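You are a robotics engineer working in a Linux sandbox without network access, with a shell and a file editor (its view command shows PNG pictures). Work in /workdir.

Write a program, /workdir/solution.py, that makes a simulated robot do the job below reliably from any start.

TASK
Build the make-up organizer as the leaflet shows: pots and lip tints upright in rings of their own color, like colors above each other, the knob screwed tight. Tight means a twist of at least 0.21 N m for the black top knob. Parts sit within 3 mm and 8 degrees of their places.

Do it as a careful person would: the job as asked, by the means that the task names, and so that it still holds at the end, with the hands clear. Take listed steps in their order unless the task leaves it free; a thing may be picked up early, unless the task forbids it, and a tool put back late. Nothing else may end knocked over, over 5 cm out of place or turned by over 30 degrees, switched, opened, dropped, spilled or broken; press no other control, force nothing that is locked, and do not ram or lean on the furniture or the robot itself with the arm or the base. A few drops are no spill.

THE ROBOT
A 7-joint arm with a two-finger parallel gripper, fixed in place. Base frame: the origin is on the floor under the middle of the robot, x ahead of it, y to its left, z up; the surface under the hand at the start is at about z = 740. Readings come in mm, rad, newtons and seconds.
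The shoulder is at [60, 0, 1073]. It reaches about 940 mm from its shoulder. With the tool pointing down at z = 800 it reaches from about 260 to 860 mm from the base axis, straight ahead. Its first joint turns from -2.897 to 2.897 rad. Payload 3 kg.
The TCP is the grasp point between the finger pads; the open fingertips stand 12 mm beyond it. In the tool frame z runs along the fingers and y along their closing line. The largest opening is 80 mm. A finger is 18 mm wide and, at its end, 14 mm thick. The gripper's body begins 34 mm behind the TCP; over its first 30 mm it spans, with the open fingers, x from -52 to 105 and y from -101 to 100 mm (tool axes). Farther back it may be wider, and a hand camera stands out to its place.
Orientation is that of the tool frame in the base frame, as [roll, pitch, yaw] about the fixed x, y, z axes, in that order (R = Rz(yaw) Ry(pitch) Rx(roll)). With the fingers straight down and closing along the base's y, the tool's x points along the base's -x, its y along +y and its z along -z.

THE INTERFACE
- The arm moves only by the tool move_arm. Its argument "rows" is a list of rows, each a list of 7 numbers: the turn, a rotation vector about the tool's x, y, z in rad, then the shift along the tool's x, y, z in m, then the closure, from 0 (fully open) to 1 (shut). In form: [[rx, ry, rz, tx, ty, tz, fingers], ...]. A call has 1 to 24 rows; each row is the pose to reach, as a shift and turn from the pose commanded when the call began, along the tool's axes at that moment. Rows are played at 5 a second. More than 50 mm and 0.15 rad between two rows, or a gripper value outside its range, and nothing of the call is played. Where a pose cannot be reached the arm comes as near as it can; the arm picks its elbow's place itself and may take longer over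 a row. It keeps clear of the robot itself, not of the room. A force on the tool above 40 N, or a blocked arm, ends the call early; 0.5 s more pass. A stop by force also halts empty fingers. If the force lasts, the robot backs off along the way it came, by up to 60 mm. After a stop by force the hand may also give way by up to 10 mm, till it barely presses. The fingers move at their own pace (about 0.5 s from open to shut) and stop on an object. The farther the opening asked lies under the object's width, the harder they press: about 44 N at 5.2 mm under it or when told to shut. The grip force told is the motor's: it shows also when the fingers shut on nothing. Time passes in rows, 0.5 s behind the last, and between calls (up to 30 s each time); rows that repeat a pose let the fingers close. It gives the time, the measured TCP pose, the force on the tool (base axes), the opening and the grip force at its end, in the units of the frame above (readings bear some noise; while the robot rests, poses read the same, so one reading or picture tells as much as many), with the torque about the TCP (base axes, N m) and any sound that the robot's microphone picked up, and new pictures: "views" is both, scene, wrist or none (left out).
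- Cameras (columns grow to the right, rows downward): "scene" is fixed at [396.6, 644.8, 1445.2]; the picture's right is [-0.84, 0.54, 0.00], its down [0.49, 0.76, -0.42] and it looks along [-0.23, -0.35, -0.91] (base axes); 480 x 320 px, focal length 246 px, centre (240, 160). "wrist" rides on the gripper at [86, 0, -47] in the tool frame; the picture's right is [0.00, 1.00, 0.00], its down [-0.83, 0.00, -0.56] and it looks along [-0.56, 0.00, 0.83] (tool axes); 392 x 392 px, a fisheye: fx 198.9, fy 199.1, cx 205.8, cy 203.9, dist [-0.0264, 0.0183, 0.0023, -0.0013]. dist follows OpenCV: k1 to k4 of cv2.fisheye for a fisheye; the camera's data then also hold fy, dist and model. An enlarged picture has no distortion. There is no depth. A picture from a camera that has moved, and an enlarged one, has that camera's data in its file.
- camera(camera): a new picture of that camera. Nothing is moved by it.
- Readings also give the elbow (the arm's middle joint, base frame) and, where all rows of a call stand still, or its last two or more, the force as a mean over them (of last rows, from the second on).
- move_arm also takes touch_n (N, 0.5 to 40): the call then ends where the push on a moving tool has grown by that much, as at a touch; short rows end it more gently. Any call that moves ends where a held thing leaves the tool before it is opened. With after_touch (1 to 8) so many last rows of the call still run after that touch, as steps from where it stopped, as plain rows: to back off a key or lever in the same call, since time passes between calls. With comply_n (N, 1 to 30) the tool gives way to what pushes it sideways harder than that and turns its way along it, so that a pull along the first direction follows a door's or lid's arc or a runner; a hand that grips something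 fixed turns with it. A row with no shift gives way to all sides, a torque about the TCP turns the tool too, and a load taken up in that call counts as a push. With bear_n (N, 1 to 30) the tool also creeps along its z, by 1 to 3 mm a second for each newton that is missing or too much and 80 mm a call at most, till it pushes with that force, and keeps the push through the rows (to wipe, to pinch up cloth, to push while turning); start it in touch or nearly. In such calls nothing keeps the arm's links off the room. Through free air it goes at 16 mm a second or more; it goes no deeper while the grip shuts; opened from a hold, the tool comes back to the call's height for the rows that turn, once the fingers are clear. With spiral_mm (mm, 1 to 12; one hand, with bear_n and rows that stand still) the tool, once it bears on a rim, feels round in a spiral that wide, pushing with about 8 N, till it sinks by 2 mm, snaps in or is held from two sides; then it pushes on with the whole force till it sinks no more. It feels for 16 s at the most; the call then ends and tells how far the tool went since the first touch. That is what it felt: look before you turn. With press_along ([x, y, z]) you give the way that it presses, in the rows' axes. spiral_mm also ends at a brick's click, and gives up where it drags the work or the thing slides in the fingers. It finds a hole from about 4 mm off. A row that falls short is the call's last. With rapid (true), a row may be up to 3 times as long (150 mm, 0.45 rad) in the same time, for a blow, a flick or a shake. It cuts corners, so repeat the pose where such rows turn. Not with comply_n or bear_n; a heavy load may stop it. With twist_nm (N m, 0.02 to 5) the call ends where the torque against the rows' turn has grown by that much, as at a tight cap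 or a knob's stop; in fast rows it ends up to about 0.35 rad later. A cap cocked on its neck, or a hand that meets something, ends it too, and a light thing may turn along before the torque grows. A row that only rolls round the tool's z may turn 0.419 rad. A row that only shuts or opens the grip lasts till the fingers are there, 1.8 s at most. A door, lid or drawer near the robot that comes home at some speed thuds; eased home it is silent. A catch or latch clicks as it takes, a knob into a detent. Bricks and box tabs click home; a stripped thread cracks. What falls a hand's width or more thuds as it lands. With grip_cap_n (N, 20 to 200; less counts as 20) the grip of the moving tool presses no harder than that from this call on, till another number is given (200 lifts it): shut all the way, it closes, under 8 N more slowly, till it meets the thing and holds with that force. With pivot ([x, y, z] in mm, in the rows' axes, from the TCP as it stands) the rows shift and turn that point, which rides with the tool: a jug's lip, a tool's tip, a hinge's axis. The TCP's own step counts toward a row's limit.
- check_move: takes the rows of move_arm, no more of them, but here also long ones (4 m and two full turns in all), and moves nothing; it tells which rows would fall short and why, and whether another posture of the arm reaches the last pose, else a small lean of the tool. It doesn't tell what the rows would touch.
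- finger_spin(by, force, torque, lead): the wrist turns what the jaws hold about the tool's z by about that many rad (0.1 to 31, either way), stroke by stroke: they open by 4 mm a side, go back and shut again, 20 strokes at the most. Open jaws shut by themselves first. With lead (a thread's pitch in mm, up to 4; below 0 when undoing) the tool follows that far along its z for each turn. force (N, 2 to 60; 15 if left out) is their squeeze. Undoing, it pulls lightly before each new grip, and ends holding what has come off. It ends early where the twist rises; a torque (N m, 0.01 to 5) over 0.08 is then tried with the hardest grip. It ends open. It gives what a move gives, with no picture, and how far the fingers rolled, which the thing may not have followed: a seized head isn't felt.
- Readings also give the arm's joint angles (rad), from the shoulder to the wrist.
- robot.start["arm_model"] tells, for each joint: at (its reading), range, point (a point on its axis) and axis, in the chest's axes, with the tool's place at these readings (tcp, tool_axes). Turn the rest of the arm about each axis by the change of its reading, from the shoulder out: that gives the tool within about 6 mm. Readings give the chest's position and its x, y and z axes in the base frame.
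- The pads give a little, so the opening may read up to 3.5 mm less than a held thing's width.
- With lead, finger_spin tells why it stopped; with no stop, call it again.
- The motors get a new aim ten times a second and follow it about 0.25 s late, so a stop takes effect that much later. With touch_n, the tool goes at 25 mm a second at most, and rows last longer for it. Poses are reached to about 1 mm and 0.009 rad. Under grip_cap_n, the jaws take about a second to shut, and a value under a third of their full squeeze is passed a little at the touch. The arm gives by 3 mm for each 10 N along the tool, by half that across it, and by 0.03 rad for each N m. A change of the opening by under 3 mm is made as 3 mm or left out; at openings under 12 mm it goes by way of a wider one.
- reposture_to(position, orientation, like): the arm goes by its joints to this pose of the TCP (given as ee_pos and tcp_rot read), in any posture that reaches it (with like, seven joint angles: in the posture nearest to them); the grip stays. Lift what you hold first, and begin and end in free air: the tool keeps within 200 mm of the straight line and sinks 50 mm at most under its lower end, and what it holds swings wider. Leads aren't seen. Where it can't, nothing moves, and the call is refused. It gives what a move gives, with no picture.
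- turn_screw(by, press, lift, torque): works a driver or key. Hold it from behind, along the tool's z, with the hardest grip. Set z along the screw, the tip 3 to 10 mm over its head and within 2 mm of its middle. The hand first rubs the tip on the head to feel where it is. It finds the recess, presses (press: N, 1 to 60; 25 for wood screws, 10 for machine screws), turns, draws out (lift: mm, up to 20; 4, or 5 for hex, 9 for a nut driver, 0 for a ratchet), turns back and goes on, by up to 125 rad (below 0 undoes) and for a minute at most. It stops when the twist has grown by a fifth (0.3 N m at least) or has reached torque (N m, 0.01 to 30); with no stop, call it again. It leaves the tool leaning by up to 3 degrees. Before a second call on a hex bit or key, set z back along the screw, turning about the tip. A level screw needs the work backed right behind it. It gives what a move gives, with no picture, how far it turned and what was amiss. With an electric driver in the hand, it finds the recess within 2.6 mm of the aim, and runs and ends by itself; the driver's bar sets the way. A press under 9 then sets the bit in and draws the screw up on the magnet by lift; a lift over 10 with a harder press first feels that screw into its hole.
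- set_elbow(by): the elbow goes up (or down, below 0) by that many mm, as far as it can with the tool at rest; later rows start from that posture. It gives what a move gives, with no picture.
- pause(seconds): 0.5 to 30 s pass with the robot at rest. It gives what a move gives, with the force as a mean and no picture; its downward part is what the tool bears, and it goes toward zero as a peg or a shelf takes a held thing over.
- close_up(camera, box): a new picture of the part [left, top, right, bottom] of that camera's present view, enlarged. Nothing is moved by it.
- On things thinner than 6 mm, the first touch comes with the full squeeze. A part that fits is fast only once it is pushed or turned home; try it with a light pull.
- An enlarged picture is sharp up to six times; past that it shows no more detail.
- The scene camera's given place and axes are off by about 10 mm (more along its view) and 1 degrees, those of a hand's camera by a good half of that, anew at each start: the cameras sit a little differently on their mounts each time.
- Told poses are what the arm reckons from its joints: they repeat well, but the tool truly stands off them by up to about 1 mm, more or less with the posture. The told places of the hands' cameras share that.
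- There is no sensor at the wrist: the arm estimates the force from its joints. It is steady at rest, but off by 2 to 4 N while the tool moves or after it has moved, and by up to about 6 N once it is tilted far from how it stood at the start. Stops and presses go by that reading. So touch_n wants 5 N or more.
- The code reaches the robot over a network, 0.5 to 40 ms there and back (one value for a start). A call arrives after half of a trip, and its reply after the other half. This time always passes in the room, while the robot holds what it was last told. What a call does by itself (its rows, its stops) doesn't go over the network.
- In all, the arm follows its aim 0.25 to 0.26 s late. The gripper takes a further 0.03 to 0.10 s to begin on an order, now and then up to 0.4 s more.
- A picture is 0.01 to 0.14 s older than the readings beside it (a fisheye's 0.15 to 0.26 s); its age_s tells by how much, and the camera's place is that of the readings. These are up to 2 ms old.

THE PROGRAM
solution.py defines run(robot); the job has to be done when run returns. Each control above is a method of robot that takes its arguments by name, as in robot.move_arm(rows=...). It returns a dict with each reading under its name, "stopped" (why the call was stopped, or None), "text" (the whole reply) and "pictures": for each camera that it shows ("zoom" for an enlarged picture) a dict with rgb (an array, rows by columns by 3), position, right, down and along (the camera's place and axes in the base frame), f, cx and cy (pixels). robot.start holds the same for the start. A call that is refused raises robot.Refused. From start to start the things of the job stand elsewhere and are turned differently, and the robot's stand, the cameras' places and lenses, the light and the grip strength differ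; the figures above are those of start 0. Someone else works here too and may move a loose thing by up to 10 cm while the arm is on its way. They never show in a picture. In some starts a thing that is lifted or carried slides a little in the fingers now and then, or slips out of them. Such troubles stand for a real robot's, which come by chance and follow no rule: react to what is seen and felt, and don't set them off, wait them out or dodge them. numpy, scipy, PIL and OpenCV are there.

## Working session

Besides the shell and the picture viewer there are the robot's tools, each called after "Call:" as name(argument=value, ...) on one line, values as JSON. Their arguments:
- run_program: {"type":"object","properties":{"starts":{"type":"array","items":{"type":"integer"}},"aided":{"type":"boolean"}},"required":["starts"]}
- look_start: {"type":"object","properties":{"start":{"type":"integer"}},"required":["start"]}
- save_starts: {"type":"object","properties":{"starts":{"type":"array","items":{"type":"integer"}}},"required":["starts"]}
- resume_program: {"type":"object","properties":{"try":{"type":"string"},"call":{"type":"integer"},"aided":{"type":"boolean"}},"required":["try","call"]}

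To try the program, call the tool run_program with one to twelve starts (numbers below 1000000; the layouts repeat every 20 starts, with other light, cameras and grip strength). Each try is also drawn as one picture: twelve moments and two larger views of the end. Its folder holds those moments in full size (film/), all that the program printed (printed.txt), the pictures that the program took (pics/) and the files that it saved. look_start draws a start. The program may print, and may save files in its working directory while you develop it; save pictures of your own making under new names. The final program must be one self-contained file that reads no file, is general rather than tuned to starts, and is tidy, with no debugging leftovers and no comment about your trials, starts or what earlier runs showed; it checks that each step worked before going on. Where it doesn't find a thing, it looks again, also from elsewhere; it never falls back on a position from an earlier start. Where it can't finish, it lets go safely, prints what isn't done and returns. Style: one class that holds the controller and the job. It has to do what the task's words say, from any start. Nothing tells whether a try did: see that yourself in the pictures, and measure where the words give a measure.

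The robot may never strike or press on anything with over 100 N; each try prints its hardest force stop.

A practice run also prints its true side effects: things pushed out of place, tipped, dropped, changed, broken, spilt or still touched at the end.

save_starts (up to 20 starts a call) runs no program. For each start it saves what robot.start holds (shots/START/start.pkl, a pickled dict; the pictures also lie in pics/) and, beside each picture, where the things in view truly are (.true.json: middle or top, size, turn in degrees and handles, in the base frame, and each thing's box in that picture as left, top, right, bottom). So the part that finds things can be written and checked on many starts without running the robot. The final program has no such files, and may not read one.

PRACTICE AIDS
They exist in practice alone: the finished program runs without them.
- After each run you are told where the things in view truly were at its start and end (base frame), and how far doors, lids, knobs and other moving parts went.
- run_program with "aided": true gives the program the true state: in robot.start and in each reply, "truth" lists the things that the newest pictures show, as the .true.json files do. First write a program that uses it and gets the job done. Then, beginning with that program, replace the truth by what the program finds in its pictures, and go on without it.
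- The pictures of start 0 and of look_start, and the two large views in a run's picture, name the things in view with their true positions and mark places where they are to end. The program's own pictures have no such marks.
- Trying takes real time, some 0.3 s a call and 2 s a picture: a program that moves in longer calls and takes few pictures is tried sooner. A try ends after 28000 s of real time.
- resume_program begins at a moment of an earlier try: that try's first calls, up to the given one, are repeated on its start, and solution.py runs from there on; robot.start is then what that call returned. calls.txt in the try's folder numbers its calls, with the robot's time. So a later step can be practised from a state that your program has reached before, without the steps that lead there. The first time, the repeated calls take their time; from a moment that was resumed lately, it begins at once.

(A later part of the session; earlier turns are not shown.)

View /workdir/tmp/a.png

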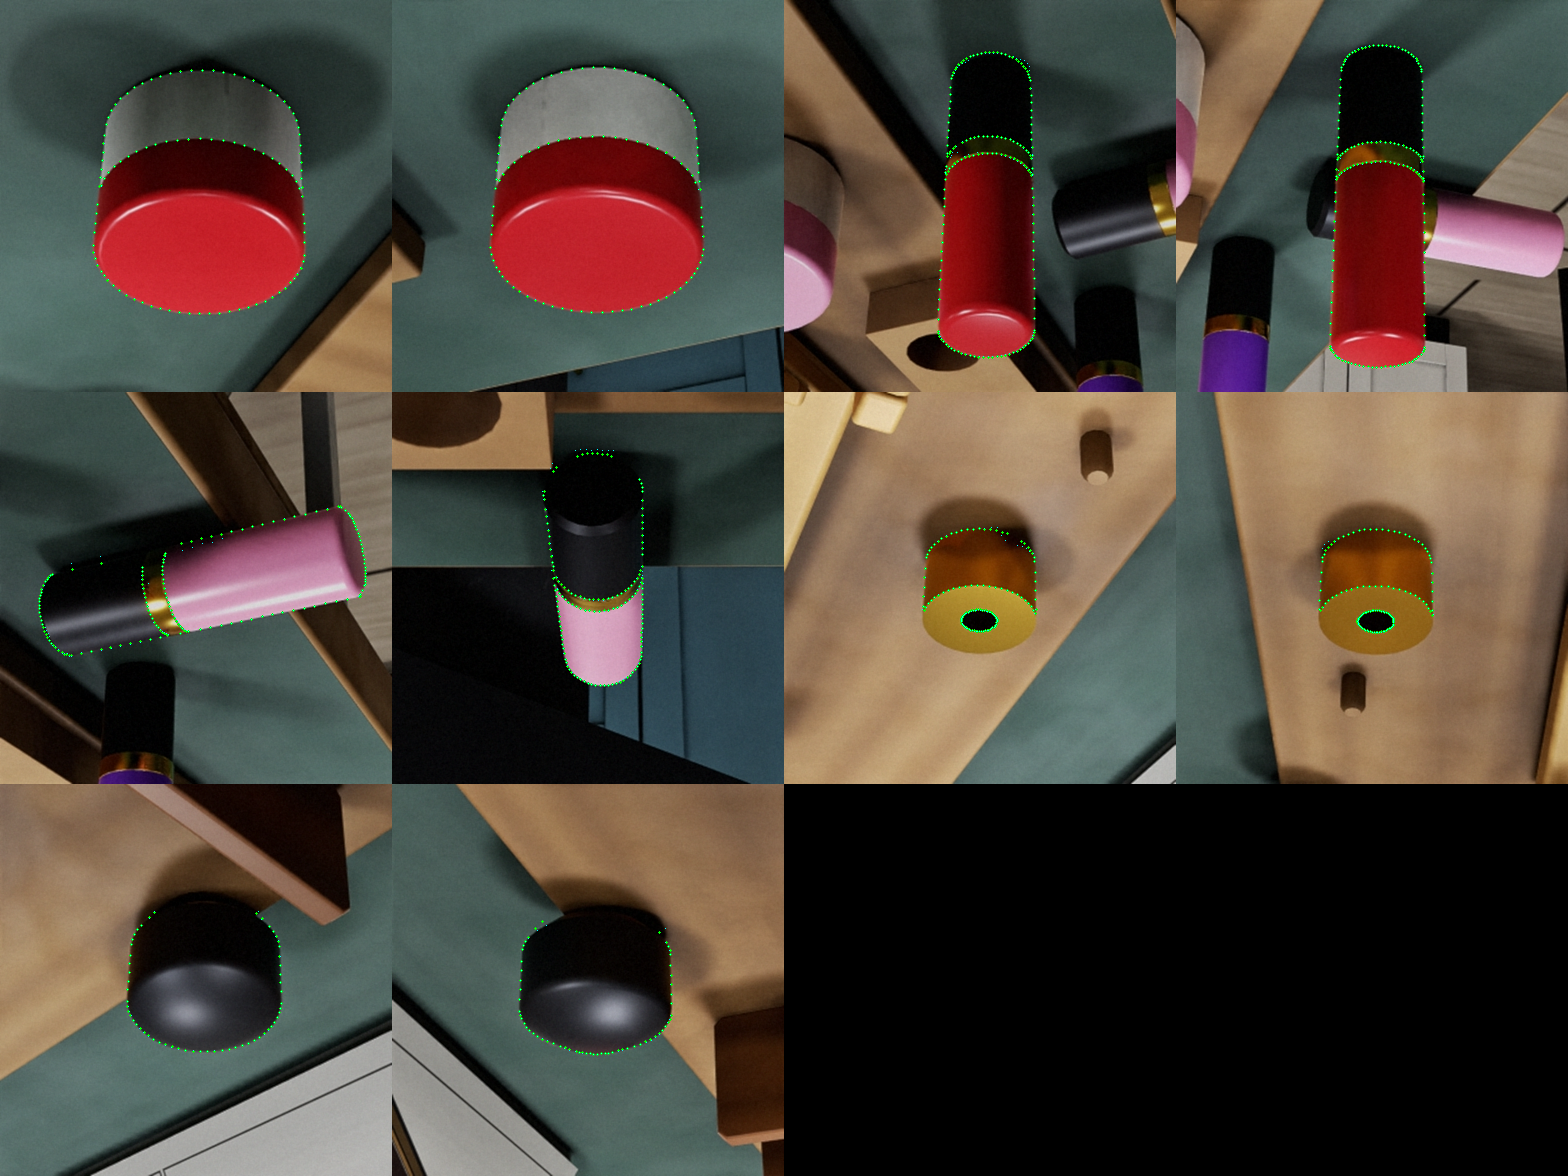

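```bash
cd /workdir && ls . src dev tmp && cat src/a_geom.py src/b_model.py
```

```text
.:
data
dev
pics
runs
shots
solution.py
src
start0
tmp

dev:
c0.py
e1.py
e2.py
e3.py
fit0.py
lib0.py
mont.py
off.py
x1.py
x2.py
x3.py
x4.py
x5.py
x6.py
xl.py

src:
a_geom.py
b_model.py
c_hand.py
d_vision.py
e_find.py

tmp:
a.png
b.png
ba.py
c.png
cal.pkl
cal.py
cam0.py
col.py
fit0.pkl
fitbase.py
g0.png
g1.png
h0.pkl
leaf.py
res.pkl
t.py
t1.py
t2.py
t3.py
v.py
v2.py
"""Builds the make-up organizer: rails, dividers, pots, tier, collar, knob and lip tints.

Lengths are in mm, angles in rad. The job is planned in the site frame: its origin lies on the
work board under the middle of the organizer, x points away from the robot and z up.
"""
from types import SimpleNamespace as Record

import cv2
import numpy as np
from scipy import ndimage
from scipy.spatial.transform import Rotation

UP = np.array([0.0, 0.0, 1.0])


# ---------------------------------------------------------------- geometry

def pose(position=(0, 0, 0), rotation=np.eye(3)):
    """One pose, or many."""
    matrix = np.zeros(np.broadcast_shapes(np.shape(position)[:-1], np.shape(rotation)[:-2]) + (4, 4))
    matrix[..., :3, :3], matrix[..., :3, 3], matrix[..., 3, 3] = rotation, position, 1
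    return matrix


def turn(vector):
    return Rotation.from_rotvec(vector).as_matrix()


def turn_of(rotation):
    return Rotation.from_matrix(rotation).as_rotvec()


def yaw(angle):
    c, s = np.cos(angle), np.sin(angle)
    return np.array([[c, -s, 0], [s, c, 0], [0, 0, 1]])


def nudge(x):
    """The pose for six numbers: a shift and a rotation vector."""
    return pose(x[:3], turn(x[3:6]))


def inv(matrix):
    return pose(-matrix[:3, 3] @ matrix[:3, :3], matrix[:3, :3].T)


def carry(matrix, points):
    """The points as moved by a pose, or by each of many poses."""
    moved = np.asarray(points) @ np.swapaxes(matrix[..., :3, :3], -1, -2)
    return moved + (matrix[:3, 3] if matrix.ndim == 2 else matrix[..., None, :3, 3])


def unit(vector):
    return vector / np.maximum(np.linalg.norm(vector, axis=-1, keepdims=True), 1e-9)


def wrap(angle, middle=0.0):
    return (angle - middle + np.pi) % (2 * np.pi) + middle - np.pi


def swing(a, b):
    """The smallest rotation that takes the unit vector a to b."""
    axis = np.cross(a, b)
    if np.linalg.norm(axis) < 1e-7 and a @ b < 0:
        axis = 1e-9 * unit(np.cross(a, [0.3, 0.8, 0.5]))
    return turn(axis / max(np.linalg.norm(axis), 1e-12) * np.arctan2(np.linalg.norm(axis), a @ b))


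def downward(heading, lean=0.0):
    """Tool axes with the fingers down and the camera facing heading; a lean lifts the camera."""
    return yaw(heading) @ turn([0, lean, 0]) @ np.diag([-1.0, 1.0, -1.0])


def block(x, y, z, angle=0.0, rounding=0.0):
    """A solid from its three ranges, turned about the z axis, with rounded upright edges."""
    middle = yaw(angle)[:2, :2] @ [np.mean(x), np.mean(y)]
    return [*middle, angle, np.ptp(x) / 2, np.ptp(y) / 2, rounding, min(z), max(z)]


def drum(x, y, radius, z):
    return [x, y, 0.0, radius, radius, radius, min(z), max(z)]


def in_solids(points, solids):
    """The x and y of each point in the axes of each solid."""
    dx, dy = points[:, None, 0] - solids[:, 0], points[:, None, 1] - solids[:, 1]
    c, s = np.cos(solids[:, 2]), np.sin(solids[:, 2])
    return dx * c + dy * s, dy * c - dx * s


def beside(points, solids):
    """The level distance of each point from each solid's outline, negative inside."""
    x, y = in_solids(points, solids)
    x, y = abs(x) - solids[:, 3] + solids[:, 5], abs(y) - solids[:, 4] + solids[:, 5]
    return np.hypot(x.clip(0), y.clip(0)) + np.minimum(np.maximum(x, y), 0) - solids[:, 5]


def free_run(eye, points, solids):
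    """The share of the way from the eye to each point that lies before the first solid."""
    solids = np.asarray(solids, float)
    half = np.c_[solids[:, 3:5] - 0.2 * solids[:, 5:6], (solids[:, 7] - solids[:, 6]) / 2] - 0.2
    enter, leave = 0.0, np.inf
    for size, start, end in zip(half.T, *[(*in_solids(p, solids), p[:, 2:] - solids[:, 6:].mean(1))
                                          for p in (eye[None], points)]):
        ray = np.where(abs(end - start) < 1e-9, 1e-9, end - start)
        a, b = (-size - start) / ray, (size - start) / ray
        enter, leave = np.maximum(enter, np.minimum(a, b)), np.minimum(leave, np.maximum(a, b))
    return np.where(leave > enter, enter, np.inf).min(1)


def gaps(points, solids, cap=15.0):
    """The distance of each point from the nearest solid, all taken to reach down to the floor."""
    flat = points.reshape(-1, 3)
    low, high = flat.min(0) - cap, flat.max(0) + cap
    x, y, z = flat.T.copy()
    nearest = np.full(len(flat), cap)
    for solid in np.asarray(solids, float):
        span = abs(yaw(solid[2])[:2, :2]) @ solid[3:5]
        if solid[7] > low[2] and (solid[:2] + span > low[:2]).all() and (solid[:2] - span < high[:2]).all():
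            near = np.flatnonzero((z < solid[7] + cap) & (abs(x - solid[0]) < span[0] + cap)
                                  & (abs(y - solid[1]) < span[1] + cap))
            side, above = beside(flat[near], solid[None])[:, 0], z[near] - solid[7]
            gap = np.hypot(side.clip(0), above.clip(0)) + np.maximum(side, above).clip(None, 0)
            nearest[near] = np.minimum(nearest[near], gap)
    return nearest.reshape(points.shape[:-1])


def circle(count):
    angles = (np.arange(count) + 0.37) * 2 * np.pi / count
    return np.c_[np.cos(angles), np.sin(angles)]


def rectangle(length, width):
    return np.array([[1, -1], [1, 1], [-1, 1], [-1, -1]]) * [length / 2, width / 2]


def lattice(*axes):
    return np.stack(np.meshgrid(*axes, indexing='ij'), -1).reshape(-1, len(axes)).astype(float)


def shell(x, y, z, spacing):
    """Points on the faces of a box."""
    points = lattice(*[np.linspace(*r, int(np.ceil(np.ptp(r) / spacing)) + 1) for r in (x, y, z)])
    return points[((points == points.min(0)) | (points == points.max(0))).any(1)]


def raised(matrix, height):
    return pose((0, 0, height)) @ matrix


def between(start, end, shares):
    spin = turn_of(end[:3, :3] @ start[:3, :3].T)
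    return [pose(start[:3, 3] + s * (end[:3, 3] - start[:3, 3]), turn(s * spin) @ start[:3, :3]) for s in shares]


def apart(a, b):
    """The distance and the angle between two poses."""
    return np.linalg.norm(a[:3, 3] - b[:3, 3]), np.linalg.norm(turn_of(a[:3, :3] @ b[:3, :3].T))


def robust_step(jacobian, misses, prior, scale):
    """The step that explains the misses, outliers aside, and keeps prior + step near to zero."""
    step = np.zeros(len(prior))
    for _ in range(4):
        weighed = jacobian.T / (1 + ((jacobian @ step - misses) / scale) ** 2) / scale ** 2
        step = np.linalg.solve(weighed @ jacobian + np.eye(len(prior)), weighed @ misses - prior)
    return step


# ---------------------------------------------------------------- colors and shapes

COLORS = ('red', 'pink', 'purple', 'orange', 'white', 'black', 'brass', 'walnut', 'wood', 'plain')
WOOD, PLAIN = COLORS.index('wood'), COLORS.index('plain')
# The way in Lab space in which each ring color stands out from wood; all else is told by lightness.
CONTRAST = np.array([(0, 0.95, -0.3), (0, 0.45, -0.9), (0, 0.5, -0.86), (0, 0.75, 0.65)] + [(1, 0, 0)] * 6)


def likeness(rgb):
    """How well each pixel goes with each of COLORS, from -1 to 1."""
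    hue, strength, light = cv2.split(cv2.cvtColor(rgb, cv2.COLOR_RGB2HSV))
    hue = (hue + 180) % 360 - 180

    def over(value, limit, soft):
        return np.clip((value - limit) / soft, -1, 1)

    def hues(low, high):
        return np.minimum(over(hue, low, 4), over(high, hue, 4))

    def every(*tests):
        return np.min(tests, 0)

    lit = over(light, 0.1, 0.04)
    glare = every(over(light, 0.85, 0.05), over(0.3, strength, 0.1)).clip(None, 0.2)
    maps = [np.maximum(glare, every(hues(-16, 11), over(strength, 0.55, 0.12), lit)),
            np.maximum(glare, every(hues(-78, 3), over(strength, 0.04, 0.03), over(0.66, strength, 0.08),
                                    over(light, 0.22, 0.08))),
            np.maximum(glare, every(hues(-110, -55), over(strength, 0.3, 0.1), lit)),
            np.maximum(glare, every(hues(12, 55), over(strength + (light - 0.8).clip(0), 0.66, 0.08),
                                    over(light, 0.25, 0.08))),
            every(over(np.where(abs(hue - 10) < 60, 0.36, 0.14), strength, 0.08), over(light, 0.2, 0.08)),
            np.maximum(over(0.14, light, 0.05), over(0.25, strength, 0.1).clip(None, -0.2)),
            np.maximum(glare, every(hues(10, 62), over(strength, 0.7, 0.1), lit)),
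            np.maximum(every(hues(0, 27), over(0.5, light, 0.1)), -lit)]
    return np.dstack(maps + [0 * hue] * 2).astype(np.float32)


def lathe(outline, profile, at=(0, 0)):
    """Edge and surface samples of a body. The profile gives, from the bottom up, rows of the
    outline's scale, the height, and the color of the face that follows."""
    scale, height = np.array([row[:2] for row in profile], float).T
    nodes = np.dstack([scale[:, None, None] * outline + at, np.tile(height[:, None], len(outline))])
    ahead = np.roll(nodes, -1, 1)
    area = np.cross(ahead[1:] - nodes[:-1], nodes[1:] - ahead[:-1]) / 2
    normal = unit(area)
    color = np.tile([[COLORS.index(row[2])] for row in profile[:-1]], len(outline))
    outer = np.tile(np.diff(height)[:, None] >= 0, len(outline))
    faces = np.dstack([normal, color, outer])
    edges = []
    for group in ((nodes[1:-1], ahead[1:-1], faces[1:], faces[:-1]),
                  (nodes[:-1], nodes[1:], np.roll(faces, 1, 1), faces)):
        for start, end, left, right in zip(*[a.reshape(-1, a.shape[-1]) for a in group]):
            along, bend = unit(end - start), left[:3] @ right[:3]
            fold = left[3] != right[3] or bend < 0.5 and np.cross(left[:3], right[:3]) @ along > 0
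            if fold or bend < 0.9999:
                count = int(np.clip(np.linalg.norm(end - start) / 2.5, 4 if len(outline) == 4 else 1, 30))
                edges += [[*(start + share * (end - start)), *along, *left[:4], *right[:4], fold, left[4] * right[4]]
                          for share in np.linspace(0, 1, count + 2)[1:-1]]
    size = (np.linalg.norm(area, axis=2) * (color < WOOD)).ravel()
    count = int(size.sum() / 4)
    i, j = np.divmod(np.searchsorted(np.cumsum(size), (np.arange(count) + 0.5) * 4), len(outline))
    u, v = np.random.default_rng(0).random((2, count, 1))
    points = (nodes[i, j] * u + ahead[i, j] * (1 - u)) * v + (nodes[i + 1, j] * u + ahead[i + 1, j] * (1 - u)) * (1 - v)
    return np.array(edges), np.c_[points, normal[i, j], color[i, j]]


def shape(*bodies, signed=False):
    """Bodies put together. A signed shape is of light wood and rings, lit from above."""
    edges, skin = [np.vstack(samples) for samples in zip(*bodies)]
    if signed:
        edges = edges[(edges[:, 9] != WOOD) | (edges[:, 8] > 0.9)]
    skin = skin[np.random.default_rng(0).permutation(len(skin))[:220]]
    return Record(points=edges[:, :3], along=edges[:, 3:6], left=edges[:, 6:10], right=edges[:, 10:14],
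                  fold=edges[:, 14] > 0, outer=edges[:, 15] > 0, signed=signed,
                  skin=skin[:, :3], normals=skin[:, 3:6], colors=skin[:, 6].astype(int))


def slab(length, width, z, color, at=(0, 0)):
    return lathe(rectangle(length, width), [(0, z[0], color), (1, z[0], color), (1, z[1], color), (0, z[1])], at)


# ---------------------------------------------------------------- the kit

TABLE, PLATE, TIER_SEAT, TENON_TOP, ROD_TOP = -12.0, 14.0, 66.0, 88.0, 114.0
CORNERS = {'red': (-1, -1), 'purple': (-1, 1), 'pink': (1, -1), 'orange': (1, 1)}
QUARTERS = np.arange(4) * np.pi / 2
POT_RING, TINT_RING = 42.4, 31.8
ROUND = circle(40)

BASE_BLOCKS = [block((-90.2, 90.2), (-90.2, 90.2), (0, PLATE)), block((-7, 7), (-7, 7), (0, TENON_TOP))] + [
    block(x, y, (0, top), angle) for angle in QUARTERS for x, y, top in (
        ((77.4, 90), (77.4, 90), 46.5), ((3.2, 13.4), (3.2, 13.4), TIER_SEAT + 0.7),
        ((60.9, 72.2), (3.15, 7.7), 26.3), ((60.9, 72.2), (-7.7, -3.15), 26.3))]
BASE_SOLIDS = BASE_BLOCKS + [drum(0, 0, 3, (0, ROD_TOP))] + [
    block(x, (71.3 * side, 77.4 * side), (0, 46.5), angle)
    for angle in QUARTERS for side in (1, -1) for x in ((73.3, 78.4), (84.6, 90))]
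BASE = shape(*[slab(*(abs(yaw(b[2])[:2, :2]) @ b[3:5] * 2), b[6:], 'wood', b[:2]) for b in BASE_BLOCKS],
             *[lathe(ROUND, [(0, PLATE, 'plain'), (24.9, PLATE, c), (24.9, 18.9, c), (21.2, 18.9, c),
                             (21.2, 14.5, c), (0, 14.5)], np.multiply(at, POT_RING)) for c, at in CORNERS.items()],
             signed=True)
# The work board with its tint rack, its pin and the holders of the rails and dividers.
BOARD_SOLIDS = [block((-2000, 2000), (-2000, 2000), (-100, TABLE)), block((-157.5, 157.5), (-275, 275), (TABLE, 0)),
                block((-152, -120), (-94, 94), (0, 20)), drum(135, 38, 4, (0, 12)),
                block((-124, -55), (137, 258), (0, 12)), block((0, 130), (137, 258), (0, 12))]


def kit():
    """The parts in the leaflet's order. The origin of each is its middle; width is that of the
    place to grip, and key is a point of telling color."""
    def part(kind, color, size, width, key, *bodies):
        return Record(kind=kind, color=color, name=f'{color} {kind}', size=np.array(size, float), width=width,
                      shape=shape(*bodies, signed=kind == 'tier'), key=np.array(key, float),
                      flat=kind in ('rail', 'divider'), pose=None, goal=None, done=False)

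    def turned(kind, color, diameter, height, key, profile):
        return part(kind, color, (diameter, diameter, height), diameter, (0, 0, key),
                    lathe(ROUND, [(r, z - height / 2, *rest) for r, z, *rest in profile]))

    parts = [part('rail', 'walnut', (152, 5, 30), 5, (0, 0, 10), slab(152, 5, (-15, 15), 'walnut')) for _ in range(4)]
    parts += [part('divider', 'white', (69, 5, 46), 5, (0, 0, 15), slab(69, 5, (-23, 23), 'white')) for _ in range(4)]
    parts += [turned('pot', c, 40, 32, 10, [(0, 0, 'white'), (18.5, 0, 'white'), (19.7, 1.2, 'white'), (19.7, 21, c),
                                            (20, 21.3, c), (20, 30.5, c), (18.5, 32, c), (0, 32)]) for c in CORNERS]
    parts.append(part(
        'tier', 'purple', (125, 125, 22), 34, (-TINT_RING, TINT_RING, 6),
        lathe(circle(60), [(0, -11, 'wood'), (62.5, -11, 'wood'), (62.5, -6, 'wood'), (0, -6)]),
        lathe(ROUND, [(17, -6, 'wood'), (17, 11, 'wood'), (0, 11)]),
        lathe(rectangle(15, 15), [(1.1, 11, 'wood'), (1, 11, 'plain'), (0, 11)]),
        *[lathe(ROUND, [(0, -6, 'plain'), (14, -6, c), (14, 9, c), (10.7, 9, c), (10.7, 0)],
                np.multiply(at, TINT_RING)) for c, at in CORNERS.items()]))
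    parts[-1].name = 'tier'
    parts.append(turned('collar', 'brass', 22, 14, 0, [(0, 0, 'plain'), (3.6, 0, 'brass'), (11, 0, 'brass'),
                                                       (11, 14, 'brass'), (3.6, 14, 'plain'), (0, 14)]))
    parts.append(turned('knob', 'black', 30, 24, 2, [(0, 0, 'black'), (10, 0, 'black'), (10, 5, 'black'),
                                                     (15, 7, 'black'), (15, 20, 'black'), (12, 24, 'black'), (0, 24)]))
    parts += [turned('tint', c, 19, 70, 16, [(0, 0, 'black'), (9, 0, 'black'), (9, 27, 'plain'), (9.5, 31, c),
                                             (9.5, 69, c), (8.5, 70, c), (0, 70)]) for c in CORNERS]
    return parts
```

```bash
cd /workdir && cat src/c_hand.py
```

```text
# ---------------------------------------------------------------- the hand

CAMERA, VIEW = np.array([86.0, 0, -47]), np.array([-0.56, 0, 0.83])
HAND_BODY = np.vstack([
    shell((-28, 28), (-104, 104), (-100, -33), 9)[::2], shell((-28, 28), (-104, 104), (-34, -32), 6),
    shell((-54, -28), (-18, 18), (-80, -40), 6), shell((-46, 46), (-94, 46), (-190, -105), 22),
    carry(pose((91, 0, -61), turn([0, -0.59, 0])), shell((-14.5, 14.5), (-14.5, 14.5), (-14.5, 14.5), 6)),
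    carry(pose((55, 0, -77), turn([0, -0.43, 0])), shell((-28, 28), (-9, 9), (-8, 8), 7))])


def hand_points(opening):
    """Points on the hand, in the tool frame."""
    finger = shell((-9.5, 9.5), (0, 14), (-33, 12), 4.8)
    finger[:, 1] = opening / 2 + finger[:, 1] * np.interp(finger[:, 2], (-20, -3), (26 / 14, 1))
    return np.vstack([finger, finger * [1, -1, 1], HAND_BODY])


def hand_solids(opening):
    """What of the hand stands in its camera's view, in the tool frame."""
    half = opening / 2
    return [block((-26, 26), (-102, 102), (-100, -32))] + [
        block((-11.5, 11.5), np.multiply(y, side), z) for side in (1, -1)
        for y, z in (((half - 1, half + 21), (-11, 14)), ((half + 3, half + 29), (-34, -7)))]


class Organizer:
    """The controller and the job. A step that goes wrong raises RuntimeError and is tried anew."""

    def __init__(self, robot):
        self.robot = robot
        self.reading = robot.start
        self.site = pose((0, 0, 752))
        self.mount = np.eye(4)
        self.aim = self.tool()
        self.opening = 80.0
        self.fixtures = []
        self.parts = kit()
        self.held = self.grip = None
        self.random = np.random.default_rng(0)

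    # ------------------------------------------------------------ the arm

    def tool(self):
        rotation = Rotation.from_euler('xyz', self.reading['tcp_rot']).as_matrix()
        return inv(self.site) @ pose(self.reading['ee_pos'], rotation)

    def set_site(self, site):
        self.aim = inv(site) @ self.site @ self.aim
        self.site = site

    def shoulder(self):
        start = self.robot.start
        return carry(inv(self.site), np.add(start['chest position'], start['arm_model']['point'][0]))

    def arm_at(self, angles):
        """The tool's pose, the joints' axes and points on them, for each row of joint angles."""
        model = self.robot.start['arm_model']
        frame = inv(self.site) @ pose(np.tile(self.robot.start['chest position'], (len(angles), 1)))
        axes, points = [], []
        for change, axis, point in zip((angles - model['at']).T, model['axis'], model['point']):
            axes.append(frame[:, :3, :3] @ axis)
            points.append(frame[:, :3, :3] @ point + frame[:, :3, 3])
            rotation = turn(np.outer(change, unit(np.array(axis))))
            frame = frame @ pose(point - rotation @ point, rotation)
        return frame @ pose(model['tcp'], np.transpose(model['tool_axes'])), np.stack(axes, 1), np.stack(points, 1)

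    def postures(self, tools):
        """Elbow-up joint angles for the tool poses, and how far each keeps from the arm's limits."""
        tools = np.asarray(tools)
        limits = np.array(self.robot.start['arm_model']['range'])
        outward = (tools[:, :3, 3] - 200 * tools[:, :3, 2] - self.shoulder()) @ self.site[:3, :3].T
        across = tools[:, :3, 1] @ self.site[:3, :3].T
        angles = np.tile([0, 0.4, 0, 2.0, 0, 0.9, 0], (len(tools), 1))
        angles[:, 0] = np.arctan2(outward[:, 1], outward[:, 0])
        angles[:, 6] = wrap(angles[:, 0] - np.arctan2(-across[:, 0], across[:, 1]), limits[6].mean())
        free = [0, 1, 3, 4, 5, 6]
        for _ in range(16):
            now, axes, points = self.arm_at(angles)
            miss = np.c_[(tools - now)[:, :3, 3] / 300, turn_of(tools[:, :3, :3] @ now[:, :3, :3].swapaxes(1, 2))]
            effect = np.dstack([np.cross(axes, now[:, None, :3, 3] - points) / 300, axes])[:, free]
            step = np.linalg.solve(effect @ effect.swapaxes(1, 2) + 1e-4 * np.eye(6), effect @ miss[..., None])[..., 0]
            angles[:, free] += step / np.maximum(1, abs(step).max(1, keepdims=True) / 0.4)
        margins = np.c_[angles - limits[:, 0], limits[:, 1] - angles, angles[:, 3] - 0.5, angles[:, 5] - 0.1,
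                        (np.linalg.norm((points[:, 5] - points[:, 0])[:, :2], axis=1) - 190) / 200]
        return angles, np.where(abs(miss).max(1) < 1e-3, margins.min(1), -1)

    def rows(self, poses):
        steps = inv(self.aim) @ np.asarray(poses)
        closure = np.full(len(steps), np.clip(1 - self.opening / 80, 0, 1))
        return np.c_[turn_of(steps[:, :3, :3]), steps[:, :3, 3] / 1000, closure].tolist()

    def play(self, poses, **options):
        """Plays the poses as rows and tells whether a touch, if one was asked for, ended them."""
        for first in range(0, len(poses), 20):
            way = np.array([self.aim, *poses[first:first + 20]])
            self.reading = self.robot.move_arm(rows=self.rows(way[1:]), views='none', **options)
            stopped, tool = self.reading['stopped'], self.tool()
            self.aim = way[-1]
            if stopped:
                fine = [p for a, b in zip(way, way[1:]) for p in between(a, b, np.linspace(0, 1, 21))]
                self.aim = min(fine, key=lambda p: np.dot(apart(p, tool), (1, 50)))
            distance, angle = apart(self.aim, tool)
            if distance > (8 if options else 4) or angle > 0.04:
                self.aim = tool
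            if self.held and self.reading['opening'] < self.grip.width - 3.5:
                lost, self.held = self.held, None
                lost.pose, lost.seen = None, (tool @ inv(self.grip.pose))[:3, 3]
                raise RuntimeError(f'the {lost.name} slipped out of the fingers')
            if stopped and 'as much as was asked' in stopped:
                return True
            if stopped or 'out of reach' in self.reading['text']:
                raise RuntimeError(f'a move was cut short: {stopped or "out of reach"}')
        return False

    def line(self, end, step=40.0, start=None):
        start = self.aim if start is None else start
        distance, angle = apart(start, end)
        count = int(max(distance / step, angle / 0.14)) + 1
        return between(start, end, np.arange(1, count + 1) / count)

    def go(self, end, step=40.0, rest=1, **options):
        return self.play(self.line(end, step) + [end] * rest, **options)

    def set_jaws(self, opening):
        self.opening = opening
        self.play([self.aim] * 3)

    def settle(self, goal, lever=0.0):
        """Brings the tool to the goal in spite of the joints' friction, by coming in from the same
        side again and again. The lever is how far from the tool an error of angle matters."""
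        side = np.cross(UP, unit(goal[:3, 3] - self.shoulder()))
        offset = pose(2 * side + 7 * UP, turn(0.016 * UP + 0.012 * np.cross(side, UP)))
        aim = goal
        for _ in range(5):
            away = pose(aim[:3, 3] + offset[:3, 3], offset[:3, :3] @ aim[:3, :3])
            self.play(self.line(away) + [away] + between(away, aim, (0.5, 0.85, 1, 1)))
            tool = self.tool()
            shift, spin = (goal - tool)[:3, 3], turn_of(goal[:3, :3] @ tool[:3, :3].T)
            if np.linalg.norm(shift[:2] + lever * np.cross(spin, -UP)[:2] / 3) < 0.25 and abs(spin[2]) * lever < 0.25:
                break
            aim = pose(self.aim[:3, 3] + 0.8 * shift, turn(0.8 * spin) @ self.aim[:3, :3])

    def route(self, start, end):
        """The poses of a way up, across over all that stands there, and down."""
        distance, angle = apart(start, end)
        (first, last), _ = self.postures([start, end])
        count = int(max(distance / 20, abs(last - first).max() / 0.09, angle / 0.09)) + 2
        shares = (1 - np.cos(np.linspace(0, np.pi, count + 1)))[:, None] / 2
        way = self.arm_at(first + shares * (last - first))[0]
        way[:, :3, 3] = start[:3, 3] + shares * (end - start)[:3, 3]
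        way[0], way[-1] = start, end
        points = carry(way, self.load_points(max(self.opening, self.reading['opening'])))
        lifts = np.zeros(len(way))
        floor = 55 if self.held else 85
        while (low := (gaps(points + lifts[:, None, None] * UP, self.obstacles(self.held), 14).min(1) < 14)
               | (points[..., 2].min(1) + lifts < floor)).any():
            lifts += 6 * low
        heights = ndimage.maximum_filter1d(way[:, 2, 3] + lifts, 3)
        way[:, 2, 3] = np.minimum(np.maximum.accumulate(heights), np.maximum.accumulate(heights[::-1])[::-1])
        return [*way, end]

    def travel(self, end, opening=None):
        way = self.route(self.aim, end)
        if opening is not None:
            self.go(way[0], rest=0)
            self.opening = opening
            way = self.route(self.aim, end)
        poses = []
        for stop in way[:-1]:
            poses += self.line(stop, start=poses[-1] if poses else None)
        self.play(poses + [poses[-1]] + self.line(end, 25, poses[-1]) + [end] * 2)

    def reachable(self, *tools):
        """Whether the robot itself finds that it can go through these poses."""
        way = []
        for end in tools:
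            route = self.route(way[-1] if way else self.aim, end)
            way += [route[k] for k in np.linspace(0, len(route) - 2, 6).astype(int)] + [end]
        try:
            return 'short' not in self.robot.check_move(rows=self.rows(way))['text']
        except self.robot.Refused:
            return False

    # ------------------------------------------------------------ what stands in the way

    @staticmethod
    def solids_of(part, placed):
        """Upright solids that hold the part at the given pose."""
        x, y, z = placed[:3, 3]
        if part.kind == 'tier' and placed[2, 2] > 0.98:
            rings = carry(placed, [(*np.multiply(at, TINT_RING), 0) for at in CORNERS.values()])
            return [drum(x, y, 62.5, (z - 11, z - 6)), drum(x, y, 17, (z - 6, z + 11))] + [
                drum(*ring[:2], 14, (z - 6, z + 9)) for ring in rings]
        points = carry(placed, part.shape.points)
        heights = points[:, 2].min(), points[:, 2].max()
        if not part.flat and abs(placed[2, 2]) > 0.9:
            return [drum(x, y, np.linalg.norm(points[:, :2] - (x, y), axis=1).max(), heights)]
        along = placed[:, 0 if part.flat else 2]
        angle = np.arctan2(along[1], along[0])
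        local = points @ yaw(angle)
        return [block(*[(v.min(), v.max()) for v in local.T[:2]], heights, angle)]

    def obstacles(self, *but):
        return self.fixtures + [solid for part in self.parts if part.pose is not None
                                and not any(part is other for other in but) for solid in self.solids_of(part, part.pose)]

    def load_points(self, opening):
        """Points on the hand and on what it holds, in the tool frame."""
        points = hand_points(opening)
        return np.vstack([points, carry(inv(self.grip.pose), self.held.shape.points[::2])]) if self.held else points
```

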